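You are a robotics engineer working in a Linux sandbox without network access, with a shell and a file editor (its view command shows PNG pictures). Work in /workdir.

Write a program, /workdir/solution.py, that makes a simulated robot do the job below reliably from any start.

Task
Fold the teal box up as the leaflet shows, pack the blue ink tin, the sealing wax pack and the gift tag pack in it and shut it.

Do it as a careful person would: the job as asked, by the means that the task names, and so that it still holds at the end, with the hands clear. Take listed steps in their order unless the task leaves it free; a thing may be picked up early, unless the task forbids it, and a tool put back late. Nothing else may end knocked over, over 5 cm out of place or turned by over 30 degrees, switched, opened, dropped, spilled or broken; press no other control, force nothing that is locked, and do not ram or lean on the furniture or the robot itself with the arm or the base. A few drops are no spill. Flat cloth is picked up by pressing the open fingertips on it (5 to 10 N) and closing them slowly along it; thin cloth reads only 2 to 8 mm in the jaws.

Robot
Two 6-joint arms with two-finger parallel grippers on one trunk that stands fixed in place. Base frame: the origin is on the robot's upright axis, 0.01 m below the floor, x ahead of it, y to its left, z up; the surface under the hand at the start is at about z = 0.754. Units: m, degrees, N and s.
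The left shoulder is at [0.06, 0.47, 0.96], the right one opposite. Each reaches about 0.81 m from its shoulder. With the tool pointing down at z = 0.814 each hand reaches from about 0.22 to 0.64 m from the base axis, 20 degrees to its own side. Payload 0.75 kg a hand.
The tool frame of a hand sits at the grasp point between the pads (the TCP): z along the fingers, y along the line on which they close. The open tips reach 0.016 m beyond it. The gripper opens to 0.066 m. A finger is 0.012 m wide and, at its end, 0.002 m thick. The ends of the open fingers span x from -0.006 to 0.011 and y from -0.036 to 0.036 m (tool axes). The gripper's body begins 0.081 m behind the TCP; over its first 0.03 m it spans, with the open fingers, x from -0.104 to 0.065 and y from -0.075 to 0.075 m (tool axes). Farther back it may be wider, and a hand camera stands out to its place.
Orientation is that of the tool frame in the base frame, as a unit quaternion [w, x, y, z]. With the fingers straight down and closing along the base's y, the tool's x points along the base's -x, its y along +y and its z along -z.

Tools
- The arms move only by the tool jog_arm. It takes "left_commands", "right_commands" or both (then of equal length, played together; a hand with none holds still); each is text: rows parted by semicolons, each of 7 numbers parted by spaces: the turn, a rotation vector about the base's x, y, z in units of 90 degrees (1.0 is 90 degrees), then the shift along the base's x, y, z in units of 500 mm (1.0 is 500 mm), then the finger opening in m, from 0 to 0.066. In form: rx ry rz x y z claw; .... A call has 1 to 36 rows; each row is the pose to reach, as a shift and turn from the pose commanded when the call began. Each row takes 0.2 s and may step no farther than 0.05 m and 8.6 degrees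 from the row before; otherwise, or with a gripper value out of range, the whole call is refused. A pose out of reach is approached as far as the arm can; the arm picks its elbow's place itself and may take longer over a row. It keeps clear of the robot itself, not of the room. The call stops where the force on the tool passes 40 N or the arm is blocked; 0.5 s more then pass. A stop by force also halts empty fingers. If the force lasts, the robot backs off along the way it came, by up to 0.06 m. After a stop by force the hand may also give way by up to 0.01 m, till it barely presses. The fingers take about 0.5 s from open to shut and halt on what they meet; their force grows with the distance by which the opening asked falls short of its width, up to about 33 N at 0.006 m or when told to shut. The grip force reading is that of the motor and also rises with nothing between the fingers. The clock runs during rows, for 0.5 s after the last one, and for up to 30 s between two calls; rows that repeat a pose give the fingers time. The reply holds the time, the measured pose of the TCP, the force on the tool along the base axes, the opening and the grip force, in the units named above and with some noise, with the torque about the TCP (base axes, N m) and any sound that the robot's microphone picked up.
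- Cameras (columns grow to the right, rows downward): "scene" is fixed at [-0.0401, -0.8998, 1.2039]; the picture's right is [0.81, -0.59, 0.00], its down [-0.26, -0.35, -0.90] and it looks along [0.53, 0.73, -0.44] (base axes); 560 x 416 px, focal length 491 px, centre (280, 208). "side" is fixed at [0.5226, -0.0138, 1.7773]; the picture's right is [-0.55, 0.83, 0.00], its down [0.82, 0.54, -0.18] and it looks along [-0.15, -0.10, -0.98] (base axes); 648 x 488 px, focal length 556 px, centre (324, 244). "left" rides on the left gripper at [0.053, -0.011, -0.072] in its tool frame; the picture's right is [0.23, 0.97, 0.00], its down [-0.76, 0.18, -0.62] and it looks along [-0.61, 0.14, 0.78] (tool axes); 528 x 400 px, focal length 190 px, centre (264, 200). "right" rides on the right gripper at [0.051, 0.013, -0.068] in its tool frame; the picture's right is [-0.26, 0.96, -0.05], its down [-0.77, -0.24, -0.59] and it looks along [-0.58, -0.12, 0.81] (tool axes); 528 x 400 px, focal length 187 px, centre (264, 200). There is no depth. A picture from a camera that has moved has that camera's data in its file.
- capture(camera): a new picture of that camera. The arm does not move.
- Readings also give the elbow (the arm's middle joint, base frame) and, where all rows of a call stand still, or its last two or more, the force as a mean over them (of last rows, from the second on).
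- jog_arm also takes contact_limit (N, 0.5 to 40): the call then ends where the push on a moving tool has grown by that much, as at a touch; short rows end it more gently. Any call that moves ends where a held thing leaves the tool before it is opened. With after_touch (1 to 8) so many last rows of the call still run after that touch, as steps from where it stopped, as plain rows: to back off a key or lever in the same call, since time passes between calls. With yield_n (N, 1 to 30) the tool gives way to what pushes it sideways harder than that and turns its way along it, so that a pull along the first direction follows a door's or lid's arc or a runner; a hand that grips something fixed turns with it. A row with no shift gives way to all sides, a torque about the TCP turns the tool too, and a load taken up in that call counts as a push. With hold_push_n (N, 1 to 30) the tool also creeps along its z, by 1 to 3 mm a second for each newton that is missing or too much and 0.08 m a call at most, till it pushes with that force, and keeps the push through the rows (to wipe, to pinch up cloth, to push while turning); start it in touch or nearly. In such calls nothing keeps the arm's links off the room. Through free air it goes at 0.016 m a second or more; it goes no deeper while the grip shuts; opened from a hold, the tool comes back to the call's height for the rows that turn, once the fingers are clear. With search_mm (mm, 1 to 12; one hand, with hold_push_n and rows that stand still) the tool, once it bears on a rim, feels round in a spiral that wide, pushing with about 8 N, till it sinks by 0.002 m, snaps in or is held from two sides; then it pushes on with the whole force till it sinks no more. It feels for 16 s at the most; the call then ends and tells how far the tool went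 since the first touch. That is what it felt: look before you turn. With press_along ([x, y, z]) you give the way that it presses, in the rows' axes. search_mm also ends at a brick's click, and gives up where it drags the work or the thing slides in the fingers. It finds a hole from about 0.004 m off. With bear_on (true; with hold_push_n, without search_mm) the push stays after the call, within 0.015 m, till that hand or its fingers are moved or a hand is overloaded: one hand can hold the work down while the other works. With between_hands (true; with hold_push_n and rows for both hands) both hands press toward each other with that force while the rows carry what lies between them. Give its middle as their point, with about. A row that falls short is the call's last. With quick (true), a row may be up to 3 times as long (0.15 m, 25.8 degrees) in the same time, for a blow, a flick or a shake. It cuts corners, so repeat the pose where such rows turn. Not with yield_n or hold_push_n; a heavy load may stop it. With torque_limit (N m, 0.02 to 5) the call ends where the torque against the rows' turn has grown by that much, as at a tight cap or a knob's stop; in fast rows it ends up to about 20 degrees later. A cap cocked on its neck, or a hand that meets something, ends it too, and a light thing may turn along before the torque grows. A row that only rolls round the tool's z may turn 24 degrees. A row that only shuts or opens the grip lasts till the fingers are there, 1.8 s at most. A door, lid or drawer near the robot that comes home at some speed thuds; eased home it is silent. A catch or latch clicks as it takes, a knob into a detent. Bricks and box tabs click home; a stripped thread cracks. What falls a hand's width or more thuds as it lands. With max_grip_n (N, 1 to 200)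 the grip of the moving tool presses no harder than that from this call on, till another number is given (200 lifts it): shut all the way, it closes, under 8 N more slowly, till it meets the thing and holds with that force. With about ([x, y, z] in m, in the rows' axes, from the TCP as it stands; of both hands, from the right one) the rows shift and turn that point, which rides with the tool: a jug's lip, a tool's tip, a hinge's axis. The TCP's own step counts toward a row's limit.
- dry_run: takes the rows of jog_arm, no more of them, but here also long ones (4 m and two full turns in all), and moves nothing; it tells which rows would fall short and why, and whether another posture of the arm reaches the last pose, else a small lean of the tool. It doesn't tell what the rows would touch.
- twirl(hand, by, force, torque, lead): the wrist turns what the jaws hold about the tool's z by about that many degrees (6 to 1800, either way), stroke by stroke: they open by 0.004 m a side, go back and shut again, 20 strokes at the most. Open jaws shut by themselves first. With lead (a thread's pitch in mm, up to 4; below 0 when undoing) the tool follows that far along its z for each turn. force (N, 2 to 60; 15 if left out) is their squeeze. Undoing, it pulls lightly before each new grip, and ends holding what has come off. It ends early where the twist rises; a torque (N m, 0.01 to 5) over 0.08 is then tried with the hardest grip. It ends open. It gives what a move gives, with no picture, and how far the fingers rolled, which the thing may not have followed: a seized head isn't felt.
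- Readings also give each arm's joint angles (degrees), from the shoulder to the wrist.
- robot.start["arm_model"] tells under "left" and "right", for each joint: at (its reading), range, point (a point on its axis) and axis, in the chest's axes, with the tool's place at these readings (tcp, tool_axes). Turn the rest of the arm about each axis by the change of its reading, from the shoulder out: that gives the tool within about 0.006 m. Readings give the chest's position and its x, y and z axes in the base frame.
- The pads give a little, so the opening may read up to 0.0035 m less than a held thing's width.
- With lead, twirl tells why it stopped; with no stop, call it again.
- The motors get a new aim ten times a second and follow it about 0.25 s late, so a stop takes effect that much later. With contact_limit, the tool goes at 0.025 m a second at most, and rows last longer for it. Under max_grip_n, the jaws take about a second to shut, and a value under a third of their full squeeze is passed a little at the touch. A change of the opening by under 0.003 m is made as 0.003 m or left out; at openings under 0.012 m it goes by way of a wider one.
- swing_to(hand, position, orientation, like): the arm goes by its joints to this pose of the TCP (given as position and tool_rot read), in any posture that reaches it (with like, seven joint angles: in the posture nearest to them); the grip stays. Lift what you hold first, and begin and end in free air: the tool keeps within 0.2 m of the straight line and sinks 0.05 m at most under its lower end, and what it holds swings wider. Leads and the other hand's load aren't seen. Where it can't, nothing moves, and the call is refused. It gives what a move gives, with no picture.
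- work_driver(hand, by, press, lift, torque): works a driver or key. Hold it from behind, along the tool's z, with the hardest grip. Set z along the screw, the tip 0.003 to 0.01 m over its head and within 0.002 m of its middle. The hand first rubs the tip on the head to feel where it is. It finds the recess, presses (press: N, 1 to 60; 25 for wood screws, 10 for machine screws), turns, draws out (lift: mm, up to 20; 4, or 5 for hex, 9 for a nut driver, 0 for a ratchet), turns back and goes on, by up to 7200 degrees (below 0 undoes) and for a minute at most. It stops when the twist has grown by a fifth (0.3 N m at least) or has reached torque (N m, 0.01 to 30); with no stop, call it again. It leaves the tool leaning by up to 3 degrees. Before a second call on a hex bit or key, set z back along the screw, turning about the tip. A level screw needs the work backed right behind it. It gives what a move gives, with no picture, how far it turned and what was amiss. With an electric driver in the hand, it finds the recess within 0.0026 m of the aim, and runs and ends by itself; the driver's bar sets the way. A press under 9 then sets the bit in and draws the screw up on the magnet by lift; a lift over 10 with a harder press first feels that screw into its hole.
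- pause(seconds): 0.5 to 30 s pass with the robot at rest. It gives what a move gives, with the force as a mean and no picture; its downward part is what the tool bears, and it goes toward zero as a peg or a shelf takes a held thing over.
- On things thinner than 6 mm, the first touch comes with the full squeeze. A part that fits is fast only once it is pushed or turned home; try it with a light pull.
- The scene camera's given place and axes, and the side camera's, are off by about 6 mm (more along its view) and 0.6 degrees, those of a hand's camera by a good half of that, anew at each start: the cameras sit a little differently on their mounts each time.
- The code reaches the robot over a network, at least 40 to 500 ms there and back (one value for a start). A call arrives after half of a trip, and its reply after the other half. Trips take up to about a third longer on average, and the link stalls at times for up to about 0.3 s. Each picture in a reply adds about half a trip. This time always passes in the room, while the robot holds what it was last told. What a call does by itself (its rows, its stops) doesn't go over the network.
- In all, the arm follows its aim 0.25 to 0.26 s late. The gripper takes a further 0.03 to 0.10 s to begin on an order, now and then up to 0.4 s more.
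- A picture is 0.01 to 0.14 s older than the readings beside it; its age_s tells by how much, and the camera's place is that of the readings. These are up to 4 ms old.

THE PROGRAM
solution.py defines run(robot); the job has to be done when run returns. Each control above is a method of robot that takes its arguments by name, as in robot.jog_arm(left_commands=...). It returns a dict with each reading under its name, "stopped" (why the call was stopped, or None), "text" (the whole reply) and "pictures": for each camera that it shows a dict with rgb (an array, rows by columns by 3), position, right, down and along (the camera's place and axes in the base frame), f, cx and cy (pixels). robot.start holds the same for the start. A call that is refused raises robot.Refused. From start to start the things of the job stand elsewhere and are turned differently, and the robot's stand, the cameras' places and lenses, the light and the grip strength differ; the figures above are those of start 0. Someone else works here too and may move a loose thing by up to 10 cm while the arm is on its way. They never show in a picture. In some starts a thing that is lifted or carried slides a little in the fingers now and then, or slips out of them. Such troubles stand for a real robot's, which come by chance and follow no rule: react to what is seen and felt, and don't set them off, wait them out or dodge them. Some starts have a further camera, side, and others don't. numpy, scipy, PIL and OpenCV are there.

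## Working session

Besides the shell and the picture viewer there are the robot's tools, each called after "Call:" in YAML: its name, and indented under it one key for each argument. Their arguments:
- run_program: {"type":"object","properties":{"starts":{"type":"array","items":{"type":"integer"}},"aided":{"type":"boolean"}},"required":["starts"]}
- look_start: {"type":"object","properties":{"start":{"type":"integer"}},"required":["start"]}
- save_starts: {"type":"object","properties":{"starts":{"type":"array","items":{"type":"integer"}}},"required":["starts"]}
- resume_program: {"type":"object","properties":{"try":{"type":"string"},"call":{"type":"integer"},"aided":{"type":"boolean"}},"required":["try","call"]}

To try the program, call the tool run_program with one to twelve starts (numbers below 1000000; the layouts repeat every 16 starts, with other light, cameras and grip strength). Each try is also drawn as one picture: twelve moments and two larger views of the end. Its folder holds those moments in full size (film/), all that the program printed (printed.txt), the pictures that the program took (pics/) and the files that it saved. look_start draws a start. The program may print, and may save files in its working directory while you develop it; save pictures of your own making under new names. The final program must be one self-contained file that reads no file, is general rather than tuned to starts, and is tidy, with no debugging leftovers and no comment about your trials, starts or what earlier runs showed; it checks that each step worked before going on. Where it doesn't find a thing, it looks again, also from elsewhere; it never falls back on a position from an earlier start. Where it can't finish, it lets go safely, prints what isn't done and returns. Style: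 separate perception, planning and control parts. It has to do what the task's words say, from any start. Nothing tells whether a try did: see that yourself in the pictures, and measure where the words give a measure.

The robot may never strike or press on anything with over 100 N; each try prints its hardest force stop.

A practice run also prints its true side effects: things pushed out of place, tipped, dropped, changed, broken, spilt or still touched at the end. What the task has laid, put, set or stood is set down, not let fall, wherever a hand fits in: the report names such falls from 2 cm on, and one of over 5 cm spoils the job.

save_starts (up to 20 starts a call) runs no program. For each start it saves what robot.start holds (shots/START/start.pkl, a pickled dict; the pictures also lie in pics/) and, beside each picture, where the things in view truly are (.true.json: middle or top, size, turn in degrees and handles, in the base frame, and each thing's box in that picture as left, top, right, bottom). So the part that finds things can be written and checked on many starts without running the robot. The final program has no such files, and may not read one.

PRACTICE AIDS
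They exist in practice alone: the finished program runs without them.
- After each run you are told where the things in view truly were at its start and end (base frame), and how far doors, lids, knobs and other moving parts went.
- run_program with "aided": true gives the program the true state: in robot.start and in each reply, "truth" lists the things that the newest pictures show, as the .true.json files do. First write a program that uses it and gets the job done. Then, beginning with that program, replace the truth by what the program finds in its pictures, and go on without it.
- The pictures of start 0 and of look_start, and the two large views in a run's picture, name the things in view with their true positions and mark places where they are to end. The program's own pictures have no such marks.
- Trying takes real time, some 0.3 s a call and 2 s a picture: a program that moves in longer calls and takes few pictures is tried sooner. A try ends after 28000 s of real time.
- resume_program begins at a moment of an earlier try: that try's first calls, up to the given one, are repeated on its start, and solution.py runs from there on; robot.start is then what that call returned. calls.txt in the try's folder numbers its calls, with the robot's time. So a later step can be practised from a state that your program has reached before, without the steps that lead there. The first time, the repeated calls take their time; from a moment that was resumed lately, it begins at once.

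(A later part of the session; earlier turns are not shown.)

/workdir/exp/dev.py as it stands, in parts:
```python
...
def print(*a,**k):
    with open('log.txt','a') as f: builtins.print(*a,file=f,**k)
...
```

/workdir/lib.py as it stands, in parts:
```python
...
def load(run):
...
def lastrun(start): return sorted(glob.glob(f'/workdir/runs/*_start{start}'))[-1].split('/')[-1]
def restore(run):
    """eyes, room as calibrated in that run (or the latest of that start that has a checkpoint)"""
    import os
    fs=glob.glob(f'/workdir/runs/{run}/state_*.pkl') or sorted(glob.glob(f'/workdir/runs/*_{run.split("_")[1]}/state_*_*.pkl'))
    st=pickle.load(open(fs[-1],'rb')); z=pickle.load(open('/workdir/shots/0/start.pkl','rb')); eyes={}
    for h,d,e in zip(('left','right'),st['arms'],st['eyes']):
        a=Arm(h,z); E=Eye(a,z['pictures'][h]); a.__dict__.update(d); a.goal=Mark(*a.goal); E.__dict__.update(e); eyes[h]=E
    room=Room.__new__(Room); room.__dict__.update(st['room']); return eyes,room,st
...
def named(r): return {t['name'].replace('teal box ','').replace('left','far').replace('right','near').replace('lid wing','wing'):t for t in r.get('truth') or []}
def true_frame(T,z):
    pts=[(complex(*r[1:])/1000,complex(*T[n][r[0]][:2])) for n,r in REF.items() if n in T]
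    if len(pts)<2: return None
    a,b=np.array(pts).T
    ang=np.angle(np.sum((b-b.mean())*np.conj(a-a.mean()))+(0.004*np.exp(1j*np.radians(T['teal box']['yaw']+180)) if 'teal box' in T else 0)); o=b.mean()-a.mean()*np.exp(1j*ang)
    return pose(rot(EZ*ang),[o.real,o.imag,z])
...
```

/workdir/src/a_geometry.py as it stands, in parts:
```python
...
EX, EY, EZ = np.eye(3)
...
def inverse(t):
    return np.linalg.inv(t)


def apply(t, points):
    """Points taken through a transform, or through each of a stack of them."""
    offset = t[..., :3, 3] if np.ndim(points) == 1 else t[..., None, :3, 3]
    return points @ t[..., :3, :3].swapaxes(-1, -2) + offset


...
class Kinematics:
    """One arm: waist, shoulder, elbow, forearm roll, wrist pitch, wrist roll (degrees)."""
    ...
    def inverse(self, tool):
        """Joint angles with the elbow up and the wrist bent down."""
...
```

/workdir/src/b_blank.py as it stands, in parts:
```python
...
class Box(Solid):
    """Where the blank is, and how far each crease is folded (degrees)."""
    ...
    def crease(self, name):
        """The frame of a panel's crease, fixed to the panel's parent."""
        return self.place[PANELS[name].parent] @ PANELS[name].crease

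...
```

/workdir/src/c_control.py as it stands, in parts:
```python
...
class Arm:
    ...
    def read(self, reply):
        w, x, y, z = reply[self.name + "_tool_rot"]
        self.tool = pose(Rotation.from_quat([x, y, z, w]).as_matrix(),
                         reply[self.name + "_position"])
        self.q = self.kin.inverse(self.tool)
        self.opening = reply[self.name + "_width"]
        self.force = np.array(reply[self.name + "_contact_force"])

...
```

```bash
cd /workdir && grep -l "astride\|ratchet\|WT" old/exp/*.py; cat old/exp/e18.py; for r in 037 038 039 040 041 042 043; do echo "## $r"; wc -l runs/${r}_start1/printed.txt; done; cut -c1-200 runs/043_start1/printed.txt | head -60
```

```text
old/exp/dev.py
def run(robot):
    d=Dev(robot); H=d.H; R=d.R; L=d.L; P=d.P; d.only=[R,L]
    d.look()
    G=lambda y,z,w,F=0:P(94.5,y,z,-90,0,42,w,F=(0,0,-F))
    T=lambda y,z:P(0,y,z,-90,0,45,50)
    H.move(L,G(45,32,0),G(45,32,20),G(68,62,20),G(130,75,20)); d.look('free',('left','scene'))
    H.move(L,T(125,85))
    H.move(R,LM(d,lidspot(91,62,115),32),LM(d,lidspot(91,68,110),30)); d.look('68',('left','scene')); d.mark('68')
    H.move(L,T(100,85),T(80,85),T(68,82)); d.look('tuck',('left','scene'),False)
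    H.together({L:[T(70,68)],R:[LM(d,lidspot(91,78,110),30)]}); d.look('78',('left','scene'),False)
    H.move(L,T(100,80),T(160,110)); d.look('away',(),False); d.mark('tuck')
    for r,F in ((83,0),(90,0),(90,5),(90,12)): H.move(R,LM(d,lidspot(90,r,110),30,F)); d.look('r %d'%r,(),False)
    H.move(R,LM(d,lidspot(91,90,110),30),LM(d,lidspot(91,30,130),40)); d.look('end',('left','right','scene','side')); d.mark('end')
## 037
22 runs/037_start1/printed.txt
## 038
21 runs/038_start1/printed.txt
## 039
14 runs/039_start1/printed.txt
## 040
9 runs/040_start1/printed.txt
## 041
15 runs/041_start1/printed.txt
## 042
9 runs/042_start1/printed.txt
## 043
27 runs/043_start1/printed.txt
412  LS=85 RS=81 LFE=86 RFE=86 LBE=90 RBE=92 FW=21 | box 0 0 -0.0  | l e -0 1 -2 w50 g0 F 4 -5 -3 | r e -4 -2 0 w9 g0 F -4 -3 27
418 up LFE=89 RFE=88 FW=85 WT=6 IW=5 | box -0 -0 0.0  | l e 4 1 0 w10 g0 F -3 6 2
419 z 85 LFE=93 RFE=92 FW=91 WT=10 IW=9 | box -0 -0 0.0  | l e 3 -0 2 w66 g0 F 0 3 3
420 z 81 LFE=118 RFE=103 WT=17 IW=12 | box -0 -0 0.0  | l e 7 4 -0 w65 g0 F -4 10 5
421 z 72 LS=82 RFE=109 FW=93 WT=33 | box -0 -0 0.0  | l e 7 1 3 w66 g2 F -3 7 7
422 z 63 LFE=106 RFE=103 WT=49 | box -0 -0 0.0  | l e 6 -0 5 w66 g1 F -1 2 9
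423 z 55 LFE=103 WT=57 IW=15 | box -0 -0 0.0  | l e 6 -2 9 w66 g1 F -1 5 14
428 in LS=84 RS=84 LFE=106 RFE=106 WT=62 IW=21 | box -0 -0 0.0  | l e 10 3 6 w66 g1 F -3 10 8
429 outer IW=24 | box -0 -0 0.0  | l e 10 2 6 w61 g1 F -1 8 8
431 unpinned FW=92 WT=64 | box -0 -0 0.0  | l e 9 2 4 w61 g1 F -0 7 6
432 rho 110 LS=86 RS=86 IW=32 | box -0 -7 0.4  | l e 9 -3 12 w53 g1 F -1 7 11
434 rho 125 LFE=102 RFE=103 WT=57 IW=50 | box -0 -6 0.4  | l e 9 -6 15 w44 g2 F -2 6 12 stopped in row 3 (left hand): the held thing left the tool; the commanded pose is now the measured onet: 721.5
435 rho 140 LS=89 RS=89 LFE=89 RFE=89 FW=88 WT=86 IW=54 | box -5 -2 0.7  | l e 1 -2 1 w36 g1 F -3 7 4
436 rho 152 WT=93 IW=61 | box -6 -3 0.4  | l e 0 -2 1 w27 g2 F -5 9 4
437 sq 88.9 91.0 71.3 WT=91 IW=71 | box -7 2 0.0  | l e -0 -4 4 w20 g32 F 3 -8 -1
MARK closed call 438 t 727.1
439 tilt 90.4 72.2 108.0 FW=90 WT=72 IW=108 | box -6 0 -0.3  | l e 1 0 2 w9 g33 F -4 9 9
440 open 89.7 74.3 104.6 WT=74 IW=105 | box -6 2 -0.3  | l e 0 3 0 w16 g0 F 6 -11 -3
441 sq 89.7 77.3 103.0 WT=77 IW=103 BW=-2 | box -6 4 0.0 tilt 2 | l e -0 4 -0 w8 g32 F 4 -9 -1
442 tilt 90.4 80.2 100.2 WT=80 IW=100 BW=0 | box -5 2 -0.3  | l e 1 2 -1 w9 g33 F -3 11 6 heard: click, click
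443 open 89.6 79.5 99.6  | box -5 3 -0.3  | l e 0 2 1 w15 g0 F 6 -12 -3
444 sq 89.6 80.3 100.1 BW=-2 | box -6 3 -0.3 tilt 2 | l e -0 3 -0 w8 g33 F 4 -8 0
445 tilt 90.4 81.0 99.5 BW=0 | box -4 2 -0.3  | l e 2 3 -0 w9 g33 F -2 6 8
446 open 89.5 80.2 98.9  | box -4 4 -0.1  | l e 1 3 0 w15 g0 F 5 -11 -3
447 sq 89.6 80.8 99.6 BW=-2 | box -4 4 0.0 tilt 2 | l e -0 3 -0 w8 g33 F 4 -7 -0
452 rest BW=-0 LW=97 | box -4 4 0.0  | l e 0 2 1 w60 g0 F 1 -1 -4
MARK front call 453 t 749.2
```

```bash
cd /workdir && cat > jq.py <<'E'
from lib import *
run=sys.argv[1] if '_' in sys.argv[1] else lastrun(sys.argv[1]); a,b=int(sys.argv[2]),int(sys.argv[3])
np.set_printoptions(precision=1,suppress=True,linewidth=200)
for n,name,kw,r,note in load(run):
    if a<=n<=b and name in('jog_arm','swing_to'):
        h=kw.get('hand') or ('left' if 'left_commands' in kw else 'right')
        print(n,name[:3],h[0],np.array(r[h+'_joint angles'])[[0,1,3,4,5,6]],np.array(r[h+'_position'])*1000,np.array(r[h+'_contact_force']),'w%.0f'%(r[h+'_width']*1000),r['t'], len(kw.get(h+'_commands','').split(';')), np.array([float(v) for v in kw.get(h+'_commands','0 0 0 0 0 0 0').split(';')[-1].split()])[:6]*[90,90,90,500,500,500])
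        if len(sys.argv)>4: print(r['text'].split('\n')[0][:600])
E
./py jq.py 7 245 255; echo; ./py jq.py 13 263 273; ./py jq.py 10 292 293 v; ./py jq.py 13 304 305 v;  ./py jq.py 13 373 374 v; ./py - <<'E'
from lib import *
z=pickle.load(open('/workdir/shots/0/start.pkl','rb')); k=Kinematics(z['arm_model']['left']); print(k.low,k.high)
E
```

```text
245 jog r [ 40.9  25.2 104.6  30.4  29.7 120.8] [ 398.1 -111.1  837.1] [-5.2 -4.4  1.2] w10 577.5 17 [  28.5   19.3 -103.6   99.8  299.3 -175.6]
246 jog r [ 40.9  34.4 105.9  42.7  21.3 107.1] [ 397.1 -113.1  766. ] [ 1.6 -1.4 24.4] w10 579.9 9 [  -4.     3.7    1.7  -21.1  -18.8 -104.4]
247 jog l [ 39.9  40.3  83.9  59.8  38.  -13.6] [439.4  14.2 842.7] [-5.7  8.2  2.4] w5 585.9 27 [  -9.4    3.4   -1.   -36.8 -119.    -7.4]
248 jog l [ 39.7  41.5  84.5  57.6  36.  -13.3] [443.1  23.5 823.1] [0.5 0.  2.3] w66 587.8 6 [  3.6  -0.1   0.6   3.2  16.4 -26.7]
249 jog l [ 39.8  42.8  83.   56.9  35.7 -12.2] [446.9  20.3 817.5] [-4.3  9.9  4.2] w66 588.8 2 [ -0.5  -0.7  -0.6  -3.5 -16.6   0.5]
250 jog l [ 39.8  44.2  82.7  58.   34.4 -13.3] [450.5  20.1 806.8] [-4.  11.6  4.5] w66 589.8 2 [  0.3  -0.1  -0.4  -2.6  -3.9 -12.7]
251 jog l [ 39.8  45.2  82.3  59.   34.2 -14.6] [450.7  19.2 800.5] [-1.7  8.8  7.8] w66 590.7 2 [  0.3   0.2  -0.   -0.7   1.4 -11.8]
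252 jog l [ 40.   45.8  82.1  60.5  34.  -15.7] [449.7  15.9 797.5] [-4.7 11.2 12.2] w66 591.7 2 [ 0.2  0.  -0.   0.1  0.6 -9.5]
254 jog l [42.1 46.5 77.9 48.6 33.9 -3.5] [450.    4.7 798.9] [-10.6  24.6  13.3] w65 595.5 3 [  2.9  -1.2   0.5  -5.8 -25.6  10.5]
255 jog l [43.1 46.9 76.7 45.8 33.7  0. ] [447.9  -1.6 799.3] [-6.4 14.6  8.7] w60 596.8 1 [ 1.1 -0.  -0.2 -1.6 -0.4 -2.2]

263 jog r [ 42.6  20.  112.9  38.   37.2  91.8] [ 326.1 -124.5  839.2] [-3.8 -4.3  1. ] w9 662.7 13 [  23.9   23.1  -77.6   21.2  281.5 -175.7]
264 jog r [ 42.6  29.9 114.5  49.5  29.2  76.9] [ 323.4 -127.3  767.9] [-0.3 -0.3 20.9] w9 665.2 9 [ -3.8   2.3   1.7 -16.  -19.5 -96.8]
265 jog l [ 55.8  27.2 107.4  82.9  17.1  -9.2] [312.5  -4.6 849.8] [-2.9  7.5  1.9] w4 671.6 27 [ -10.1   -1.5   -0.4   20.8 -124.5    5. ]
266 jog l [ 55.9  28.8 108.   79.8  16.8  -7. ] [307.9   3.3 828.7] [0.3 1.7 1.9] w66 673.6 6 [  3.9   1.2   0.4  -2.2  15.9 -27.1]
267 jog l [ 56.   30.7 105.9  78.4  16.5  -5.3] [312.8  -3.3 822.7] [-3.9  9.6  5.4] w66 674.7 2 [ -0.6  -0.5  -0.4   2.  -15.9   0.3]
268 jog l [ 56.3  32.3 104.1  79.7  16.5  -6.5] [314.7 -11.9 818.9] [-2.5  6.9  9.2] w66 675.9 2 [  0.3  -0.1  -0.3   0.2  -3.9 -12.1]
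269 jog l [ 56.5  33.2 104.   85.7  16.1 -12.2] [315.3 -15.1 814.5] [-1.4  3.5 11.4] w66 677.0 2 [  0.4   0.2  -0.   -1.4   2.4 -12.6]
270 jog l [ 56.5  34.2 103.7  88.9  16.  -15.7] [315.9 -16.9 809.4] [-0.5  2.1 13. ] w66 678.2 2 [  0.2   0.1   0.   -0.5   1.1 -10. ]
272 jog l [57.4 36.  96.1 51.8 18.1 22.3] [322.2 -29.8 810.6] [-10.5  25.4  20. ] w65 682.3 3 [  3.7   0.9   0.2   5.6 -25.6   9.6]
273 jog l [57.6 36.3 95.  47.3 18.8 26.9] [322.7 -31.3 811. ] [-8.7 22.6 18.5] w61 683.8 1 [ 1.3  0.3 -0.  -0.3  0.1 -2.2]
293 jog l [ 59.1  42.1  91.5 115.1   3.  -53.4] [365.3 -58.1 801.6] [-3.7 15.3 17.1] w66 659.4 3 [  3.4  -0.4   0.2  -3.9 -25.2   8.9]
t: 659.4
304 jog r [ 15.7  31.4 103.8  -2.2  40.5 -86.6] [ 478.3 -357.5  772.6] [11.   1.8 18.5] w56 753.7 1 [ 0.2 -1.   0.1 -5.4 -0.7 -4. ]
t: 753.7
305 jog r [ 16.3  21.4 128.4 -37.6   1.3 -50.8] [ 457.1 -357.   783.3] [ 4.7  0.8 11.4] w40 756.7 13 [  7.9 -29.    1.  -31.2  -1.9   6.2]
t: 756.7
373 jog r [ 16.   23.8 119.1  -2.6  36.1 103.7] [ 407.1 -376.1  771.1] [ 2.8 -0.1 17. ] w65 898.7 10 [ -0.9   3.9  -0.2 -15.1  -6.4 -62.5]
t: 898.7
374 jog r [ 20.9  14.6 140.6 -70.1   6.8 175. ] [ 380.7 -371.1  779.1] [5.1 1.1 5.5] w39 901.2 12 [  2.8 -33.8   1.8 -45.7   2.7   1.8]
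t: 901.2
[-175. -104.    2. -175. -105. -175.] [175.  70. 178. 175. 126. 175.]
```

```bash
cd /workdir && ./last 2 | sed -n '1,20p' | cut -c1-120;  ./py jq.py 2 299 306; echo; ./py jq.py 10 310 317; echo;  ./py jq.py 13 427 434; ./last 10 | sed -n '/== fold the lid.s wings/,/== fold the back/p' | cut -c1-120
```

```text
#### runs/051_start2
== find the box: z 0.7365 [('blue', array([334., 152.])), ('seal', array([398., 172.])), ('gift', array([458., 212.]))]
MARK call 47 t 86.2
== fold the sides up:  [r10 25] [r17 -20] [r10 25]  58 met 0.79 moved -2 -0 -1 err -2 -3 -0.4 FS 4/4
 [r10 25]  69 met 0.77 moved -10 -1 -1 err -2 -3 -0.4 FS 19/19
 [r10 25]  80 met 0.76 moved -9 -1 -1 err -2 -3 -0.4 FS 31/31
 [r10 25]  88 met 0.72 moved -2 -1 0 err -2 -3 -0.5 FS 57/56
 [r10 18]  97 met 0.78 moved -2 -2 0 err -2 -3 -0.4 FS 82/82
 [r11 25 -> 405 -160 -15] [r8 25]  105 met 0.89 moved 3 -0 0 err -1 -4 -0.5
 [r11 25]  116 met 0.79 moved 3 1 -1 err -2 -4 -0.7 NS 11/14
 [r11 25]  127 met 0.80 moved 7 -1 -1 err -1 -4 -0.4 NS 26/27
 [r11 25]  135 met 0.79 moved 11 -0 -1 err -1 -5 -0.4 NS 34/34
 [r11 25]  143 met 0.73 moved 2 2 -0 err -1 -5 -0.3 NS 56/56
 [r17 25]  152 met 0.88 moved 1 1 0 err -1 -5 -0.5 NS 81/80
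MARK call 153 t 315.1
== fold the far back ear in:  [r20 25]  167 met 0.90 moved 1 0 0 err -0 -4 -0.4 FBE 90/90
MARK call 168 t 361.3
== fold the near back ear in:  [r24 25 -> 410 -160 -15] [r13 25]  176 met 0.90 moved -6 -1 -0 err -1 -4 -0.4
 [r24 21]  190 met 0.70 moved -1 0 -0 err -2 -3 -0.2 NBE 92/92
MARK call 191 t 427.9
299 jog r [ 22.9  33.3  96.1   0.5  56.2 -63. ] [ 452.8 -302.4  789. ] [2.4 1.1 2.1] w64 733.9 11 [  -3.     2.6   -0.9  109.6 -311.5  -94. ]
300 jog r [ 22.9  35.7  97.6   0.3  54.4 -63.5] [ 442.  -307.6  765.1] [1.  0.7 2.2] w64 736.0 7 [ -1.1   2.5   0.1 -12.3  -5.1 -28.3]
301 jog r [ 22.9  35.6  98.    0.3  54.1 -63.3] [ 440.6 -307.9  764.7] [ 5.2  1.8 -3.3] w52 737.3 3 [ 0.5 -1.3 -0.1  1.1  4.8  9.7]
302 jog r [ 23.6  33.7 102.   -1.1  49.6 -61.2] [ 433.7 -309.9  762.6] [ 7.4  2.2 -2.9] w49 738.4 2 [-0.6 -3.  -0.1 -6.1 -2.  -3.1]
303 jog r [ 24.   33.1 104.2  -2.4  47.  -59.7] [ 430.2 -311.6  759.4] [ 6.1  1.4 -3.1] w46 739.8 1 [-0.4 -1.1 -0.1 -4.8 -1.8 -3.3]
304 jog r [ 34.3  22.9 131.2 -80.9  20.1  26.1] [ 407.8 -314.5  769.9] [ 3.9  1.4 -1.1] w40 743.4 13 [ -0.9 -31.8  -0.2 -24.3  -4.2   5. ]
305 jog r [ 23.5  26.5  96.6  -0.9  59.4 -61.9] [ 454.9 -301.6  838.1] [-0.4  0.1 -4. ] w64 747.1 15 [ 3.2 30.1  0.9 53.4 12.  79.1]
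306 jog r [ 20.4  31.4  75.9  -0.9  75.  -65.6] [ 516.2 -303.3  896. ] [-8.7 -1.9 -0.8] w64 748.7 4 [-0.4  0.9  0.6 59.2 -4.7 49.2]

310 jog r [ 15.2  22.3 120.9   2.   38.  -65.6] [ 391.6 -375.7  774.9] [1.1 1.  2.3] w63 701.2 11 [  -3.     3.1   -0.5   55.5 -326.1  -91.9]
311 jog r [ 15.1  24.4 121.    2.1  35.9 -66.1] [ 391.1 -376.5  762. ] [-1.4  0.6 20.2] w62 703.2 7 [ -0.6   2.2   0.1 -11.   -3.  -23.7]
312 jog r [ 15.   24.3 121.1   2.2  35.9 -66.1] [ 391.  -376.5  762.2] [6.3 1.6 9.4] w60 704.9 3 [ 0.3 -1.1 -0.1  0.7  4.7  7. ]
313 jog r [ 15.9  22.3 124.5  -0.1  30.8 -63.1] [ 388.8 -376.4  764.4] [ 8.1  0.8 14.9] w59 705.9 2 [-1.  -3.   0.1 -5.5 -1.5 -1.6]
314 jog r [ 16.6  21.6 125.8  -2.2  28.8 -60.6] [ 388.1 -376.   765.4] [10.   1.4 17.2] w59 707.1 1 [-0.5 -1.2 -0.  -4.4 -0.9 -2.1]
315 jog r [  32.1   18.4  148.4 -121.6   26.6   72.1] [ 360.  -371.9  770.9] [ 3.3  0.4 17.7] w40 710.3 13 [ -5.5 -30.9   0.3 -24.9   2.4   5.8]
316 jog r [ 15.5  14.3 121.7   0.5  42.8 -64.4] [ 391.8 -376.4  820.4] [-0.2 -1.2 -3.9] w66 714.0 15 [ 7.4 29.6  0.3 51.8  1.9 70.4]
317 jog r [ 11.7  15.8 105.2   0.2  57.5 -68.1] [ 453.  -388.2  878.3] [-6.4  0.  -0.2] w66 715.4 4 [ -0.5   0.7   0.3  59.  -15.6  52. ]

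427 jog r [ 21.    8.3 143.7  -0.8  23.8 -91. ] [ 301.2 -378.6  784.3] [0.7 0.9 3. ] w63 1022.8 9 [  -0.7   -2.1    0.5   57.4 -222.4 -107.9]
428 jog r [ 21.1  11.3 144.2  -1.5  20.5 -90.4] [ 299.2 -379.8  770.1] [ 1.4  2.1 17.2] w63 1024.7 6 [ -0.8   2.2  -0.1 -10.5  -3.6 -18.9]
429 jog r [ 20.8  11.5 143.6  -0.6  21.2 -91.5] [ 301.1 -379.1  770.5] [-2.8 -0.1 15.3] w56 1031.1 3 [ 0.2 -0.6 -0.   7.1  2.6  1.4]
430 jog r [ 20.8  12.6 140.8  -0.7  26.4 -91.4] [ 302.4 -379.2  772. ] [-3.4 -0.7 19.9] w56 1032.3 2 [-1.6  4.1 -0.1 -0.6 -0.7 -0.2]
431 jog r [ 20.8  13.4 139.   -0.8  29.5 -91.2] [ 303.2 -378.9  772.7] [-4.  -1.6 25.1] w56 1033.8 1 [-0.9  2.2 -0.  -1.1 -0.5 -0.8]
432 jog r [ 20.6  33.1 110.1  -0.8  74.4 -91.2] [ 315.4 -376.6  780. ] [-10.9  -2.5  23. ] w47 1037.2 13 [-11.8  29.5  -0.1  27.3   8.2   8.4]
433 jog r [ 21.    0.5 140.   -1.1  38.3 -90.6] [ 301.  -380.   828.2] [-1.7  0.5 -4. ] w66 1041.0 15 [ 13.8 -36.2  -0.1 -14.4  -4.3  62. ]
434 jog r [ 21.5 -20.6 146.6  -2.1  52.8 -54.5] [ 245.5 -403.2  886.1] [ 4.8  1.2 -0.2] w66 1043.2 7 [  0.6   0.6 -34.7 -62.9 -23.8  51.5]
== fold the lid's wings:  [r6 25]  320 met 0.54 moved 1 -3 -1 err -2 -1 -0.4 fwing 7/9
 [r6 25]  331 met 0.53 moved -6 1 -3 err -2 -1 -0.2 fwing 12/14
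 [r6 25]  342 met 0.57 moved -6 0 -3 err -2 -1 -0.2 fwing 22/22
 [r6 25 -> 355 -140 -10] [r12 25]  350 met 0.54 moved 4 -1 0 err -2 -0 -0.1 WT 82/30 IW 98/1
 [r6 25]  358 met 0.59 moved -10 2 -2 err -3 -1 -0.0 fwing 36/38
 [r6 25]  366 met 0.53 moved -3 -2 0 err -3 -1 -0.1 fwing 57/57
 [r6 25]  375 met 0.61 moved -3 -2 -0 err -3 -1 0.1 fwing 97/97
 [r7 25 -> 380 -160 5] [r12 25]  383 met 0.57 moved 3 2 -0 err -2 0 0.1 WT 82/30 IW 98/1
 [r7 25]  394 met 0.70 moved 5 2 1 err -3 -0 -0.2 nwing 14/17
 [r7 25]  405 met 0.69 moved 9 1 1 err -3 -0 0.0 nwing 27/28
 [r7 25]   ! 408 stopped in row 12 (right hand): the held thing left the tool
  414 met 0.54 moved 18 1 1 err -3 0 -0.1 nwing 35/36
 [r7 25]  422 met 0.52 moved 1 -0 -0 err -3 0 -0.1 nwing 55/54
 [r7 25]  431 met 0.56 moved 4 -0 0 err -3 -0 0.0 nwing 93/92
MARK call 432 t 937.2
== fold the lid's flap:  [r6 25]  443 met 0.86 moved 1 0 -1 err -2 1 -0.3 LF -1/0
 [r6 25]  454 met 0.84 moved -0 -1 0 err -3 0 -0.1 LF -0/1
 [r6 25]  465 met 0.84 moved -0 0 0 err -4 1 -0.2 LF -2/0
 [r6 25]  476 met 0.77 moved 4 2 -1 err -4 1 -0.2 LF 8/10
 [r6 25]  487 met 0.74 moved 2 2 -1 err -4 1 -0.2 LF 18/20
 [r6 25]  498 met 0.79 moved 4 8 -1 err -2 -1 -0.3 LF 30/26
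 [r6 25]  506 met 0.67 moved -0 1 -0 err -3 -1 -0.4 LF 47/44
MARK call 507 t 1061.8
== fold the back wall up:  [r2 15]     510   LF=44 FW=46 nwing=92 fwing=96 | box -8 -67 9 | l e -2 7 -16 w0 F 1 0 2
```

```bash
cd /workdir && ./py jq.py 10 433 439; ./py jq.py 10 466 472; ./py jq.py 13 475 481;  ./py - <<'E'
from lib import *
for st,a,b,nm in ((10,434,439,'lid flap'),(10,467,472,'lid flap'),(13,476,481,'lid flap'),(2,49,54,'far side'),(13,49,55,'far side')):
    run=lastrun(st); eyes,room,S=restore(run); B=None
    for n,name,kw,r,note in load(run):
        T=named(r); F=true_frame(T,room.z); B=B if F is None else F
        if a<=n<=b and name=='jog_arm':
            h='left' if 'left_commands' in kw else 'right'; arm=eyes[h].arm; arm.read(r); C=Box(B).crease(nm); t=inverse(C)@arm.tip; w=arm.opening
            p=sorted([apply(t,s*w/2*EY)*1000 for s in (1,-1)],key=lambda p:p[0])
            print(st,n,p[0],p[1],T.get(nm,{}).get('now'),r[h+'_grasp_force'],arm.force)
E
```

```text
433 jog r [  0.5  28.7 107.9   4.3  42.5  -8.9] [ 465.7 -456.2  777.2] [-1.9 -0.3  3.2] w65 940.7 13 [   5.     3.3  -90.5   27.9  -86.7 -104.3]
434 jog r [  0.5  30.8 108.    4.1  40.5  -9.5] [ 465.2 -457.1  761.9] [ 3.4  1.1 19.1] w65 942.7 7 [ -0.3   3.4   0.9 -17.6  -1.1 -30.4]
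435 jog r [  0.4  30.8 108.    4.   40.4  -9.5] [ 465.  -457.8  761.8] [ 2.  -2.7 17.7] w63 943.9 3 [ 0.  -0.4 -0.2  1.1  6.4  3.2]
436 jog r [  3.3  30.4 108.3  -1.3  40.4  -2. ] [ 463.8 -450.   763.5] [ 2.4  0.1 29.2] w50 945.3 2 [-3.9  0.8  0.1 -6.1  1.1 -5.7]
437 jog r [  4.7  30.1 108.6  -4.5  40.3   1.7] [ 463.4 -447.2  764.8] [ 5.5  1.4 12.3] w46 946.1 1 [-1.8 -2.1 -0.   7.6  1.4 13.1]
438 jog r [ 22.2  36.2 104.9 -42.3  57.1  44.7] [ 459.4 -429.   771.5] [-1.9 -0.3 13.4] w41 949.3 13 [-32.3  -4.3  -0.1   0.1  22.9   5.8]
439 jog r [  2.2  22.9 107.2   0.1  48.6  -4.5] [ 465.6 -454.4  820.5] [ 0.3 -0.6 -3.9] w66 952.7 14 [ 35.6   1.    1.4  18.5 -25.6  70.5]
466 jog r [  0.5  28.4 109.    3.8  41.7  -8.6] [ 461.1 -457.9  774.8] [-0.3  0.4  1.9] w63 993.9 5 [   1.6    1.3    0.1    9.4 -104.8 -109.7]
467 jog r [  0.4  30.3 109.    4.1  40.1  -8.8] [ 460.6 -458.   761.8] [-1.1 -1.5 20.6] w63 995.7 6 [ -0.3   2.8   0.3 -13.5  -1.  -26.8]
468 jog r [  0.8  30.3 109.    4.2  40.2  -8.4] [ 460.2 -455.1  762. ] [ 0.8 -0.5 20.9] w55 997.4 3 [ 0.  -0.4 -0.2  1.   6.4  2.9]
469 jog r [  2.8  30.1 109.   -1.3  40.3  -2.2] [ 460.3 -453.6  763.1] [-1.8 -2.7 33.9] w55 998.4 2 [-3.9  0.8  0.1 -5.9  1.1 -5.5]
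470 jog r [  4.   29.9 109.   -4.6  40.6   1.5] [ 459.8 -452.3  764.9] [-0.7 -2.4 13.8] w55 999.1 1 [-1.7 -2.4 -0.   9.7  1.5 14.4]
471 jog r [ 21.5  36.3 105.3 -42.9  57.8  45.6] [ 456.5 -437.2  771. ] [-2.1 -4.3 12.7] w39 1002.3 13 [-32.4  -3.8  -0.2  -1.5  22.6   5. ]
472 jog r [  2.4  22.8 107.6  -0.2  48.5  -4.1] [ 462.8 -453.5  819.2] [-1.3 -0.9 -4. ] w66 1005.7 14 [ 35.7   0.8   1.4  17.9 -25.4  69.8]
475 jog r [  8.3  29.4 104.8   2.2  45.  -19.2] [ 472.3 -404.3  783.7] [-4.5 -0.4  1.9] w64 1136.2 13 [   5.4    2.3  -90.    50.9  -79.  -103.6]
476 jog r [  8.3  31.1 105.1   2.2  43.4 -19.3] [ 470.1 -405.2  769.5] [ 2.2  0.9 22.5] w64 1138.1 6 [ -0.6   3.6   0.8 -18.7  -3.1 -32.2]
477 jog r [  8.1  31.1 105.1   2.1  43.2 -19.2] [ 470.6 -406.8  769.6] [ 5.5 -2.5 13.5] w58 1139.6 3 [ 0.1 -0.9 -0.2  1.5  6.7  6.6]
478 jog r [  9.9  30.3 106.2  -2.7  42.  -13.1] [ 469.6 -404.7  771.8] [ 6.2 -0.9 15. ] w55 1141.2 2 [-3.6 -1.2  0.2 -3.1  0.9  0.2]
479 jog r [ 10.8  30.3 106.3  -5.2  41.9 -10.3] [ 470.  -403.8  772.1] [ 5.7 -1.5 34.3] w55 1142.7 1 [ -2.1   1.3  -0.   -8.6  -0.7 -12.7]
480 jog r [ 28.5  33.4 108.5 -49.5  52.5  39.5] [ 464.  -387.7  782.3] [ 0.5 -5.8 20.1] w45 1146.2 13 [-28.5 -15.8   1.    3.2  25.3  18.2]
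481 jog r [  9.6  23.6 103.8  -1.4  51.5 -15.5] [ 471.8 -404.1  829.4] [-1.1 -1.  -3.9] w66 1149.8 14 [ 32.2  10.8   0.9  27.9 -23.9  76.3]
10 434 [-12.8   -3.75  -0.05] [51.93 -3.64 -3.03] 0.5 0.1 [ 3.4  1.1 19.1]
10 435 [-13.08  -3.99  -0.18] [49.86 -3.82 -3.09] 0.5 3.6 [ 2.  -2.7 17.7]
10 436 [-12.91  -3.97  -0.32] [37.08 -4.36  0.52] 0.5 0.1 [ 2.4  0.1 29.2]
10 437 [-12.81  -4.06   0.23] [33.12 -4.24  2.65] 0.5 0.0 [ 5.5  1.4 12.3]
10 438 [-13.45  -3.97   1.26] [19.28 -3.98 25.62] 0.5 0.1 [-1.9 -0.3 13.4]
10 439 [-15.32  -1.92  56.86] [50.68 -1.71 56.9 ] 0.5 0.0 [ 0.3 -0.6 -3.9]
10 467 [-12.29  -8.21  -0.17] [50.44 -8.57 -3.06] 0.4 0.1 [-1.1 -1.5 20.6]
10 468 [-12.17  -8.2    0.01] [43.16 -8.76 -2.77] 0.4 6.6 [ 0.8 -0.5 20.9]
10 469 [-11.97  -8.03  -0.71] [43.22 -8.5   0.19] 5.1 6.5 [-1.8 -2.7 33.9]
10 470 [-12.29  -8.32   0.13] [42.63 -8.9   3.09] 7.9 12.9 [-0.7 -2.4 13.8]
10 471 [-1.76 -7.36  1.19] [29.45 -7.68 25.24] 10.2 0.1 [-2.1 -4.3 12.7]
10 472 [-14.34  -3.15  55.54] [51.64 -1.45 55.72] 10.2 0.0 [-1.3 -0.9 -4. ]
13 476 [-14.99  -5.58  -0.89] [48.91 -5.82 -4.44] 0.1 0.0 [ 2.2  0.9 22.5]
13 477 [-12.69  -5.8   -1.06] [45.33 -6.35 -4.14] 0.1 3.8 [ 5.5 -2.5 13.5]
13 478 [-12.65  -5.7   -0.95] [42.44 -6.85 -0.43] 4.2 6.8 [ 6.2 -0.9 15. ]
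13 479 [-12.55  -5.19  -1.53] [42.5  -6.38  0.61] 6.3 12.9 [ 5.7 -1.5 34.3]
13 480 [-4.1  -4.34  0.58] [31.46 -4.98 27.49] 43.0 7.6 [ 0.5 -5.8 20.1]
13 481 [-3.84 -2.38 57.25] [62.16 -2.38 56.66] 17.7 0.1 [-1.1 -1.  -3.9]
2 49 [-12.49  -4.17   0.65] [53.45 -4.25 -2.23] 0.0 0.1 [ 2.5  0.1 22.5]
2 50 [-12.43  -4.33   0.7 ] [50.71 -4.48 -1.95] 0.2 4.3 [ 6.8  4.9 11.4]
2 51 [-12.54  -4.15   0.72] [50.34 -4.33  2.2 ] 4.7 4.3 [ 8.9  5.8 17.2]
2 52 [-12.55  -4.21   0.65] [49.93 -4.43  4.45] 7.3 12.1 [ 6.5  3.8 22.5]
2 53 [-11.35  -3.12   2.2 ] [22.57 -3.25 31.62] 4.1 0.0 [ 1.7  3.2 16.3]
2 54 [-14.16  -2.05  67.12] [51.84 -1.81 67.23] 4.1 0.1 [ 0.6  0.  -3.3]
13 49 [-12.11   0.36  11.91] [53.81 -0.01  8.79] 0.0 0.0 [-7.2 10.1  1.4]
13 50 [-12.55   0.16   1.24] [53.38 -0.52 -1.7 ] 0.0 0.0 [-0.4  1.4 22.5]
13 51 [-12.57   0.35   1.39] [51.75 -0.33 -1.67] -0.0 4.4 [ 0.7 -0.4 12. ]
13 52 [-12.52   0.1    1.49] [51.87 -0.2   2.5 ] 4.3 4.7 [ 6.9 -6.6 18.9]
13 53 [-12.45   0.28   1.29] [51.47  0.03  4.6 ] 6.8 12.7 [ 6.1 -8.7 24.1]
13 54 [-8.09  0.24  2.38] [24.51  0.31 30.72] 11.4 0.2 [ 1.1 -2.7 24.1]
13 55 [-11.96  -3.41  66.66] [52.73 -3.66 66.6 ] 11.4 0.1 [-0.1  1.5 -4. ]
```

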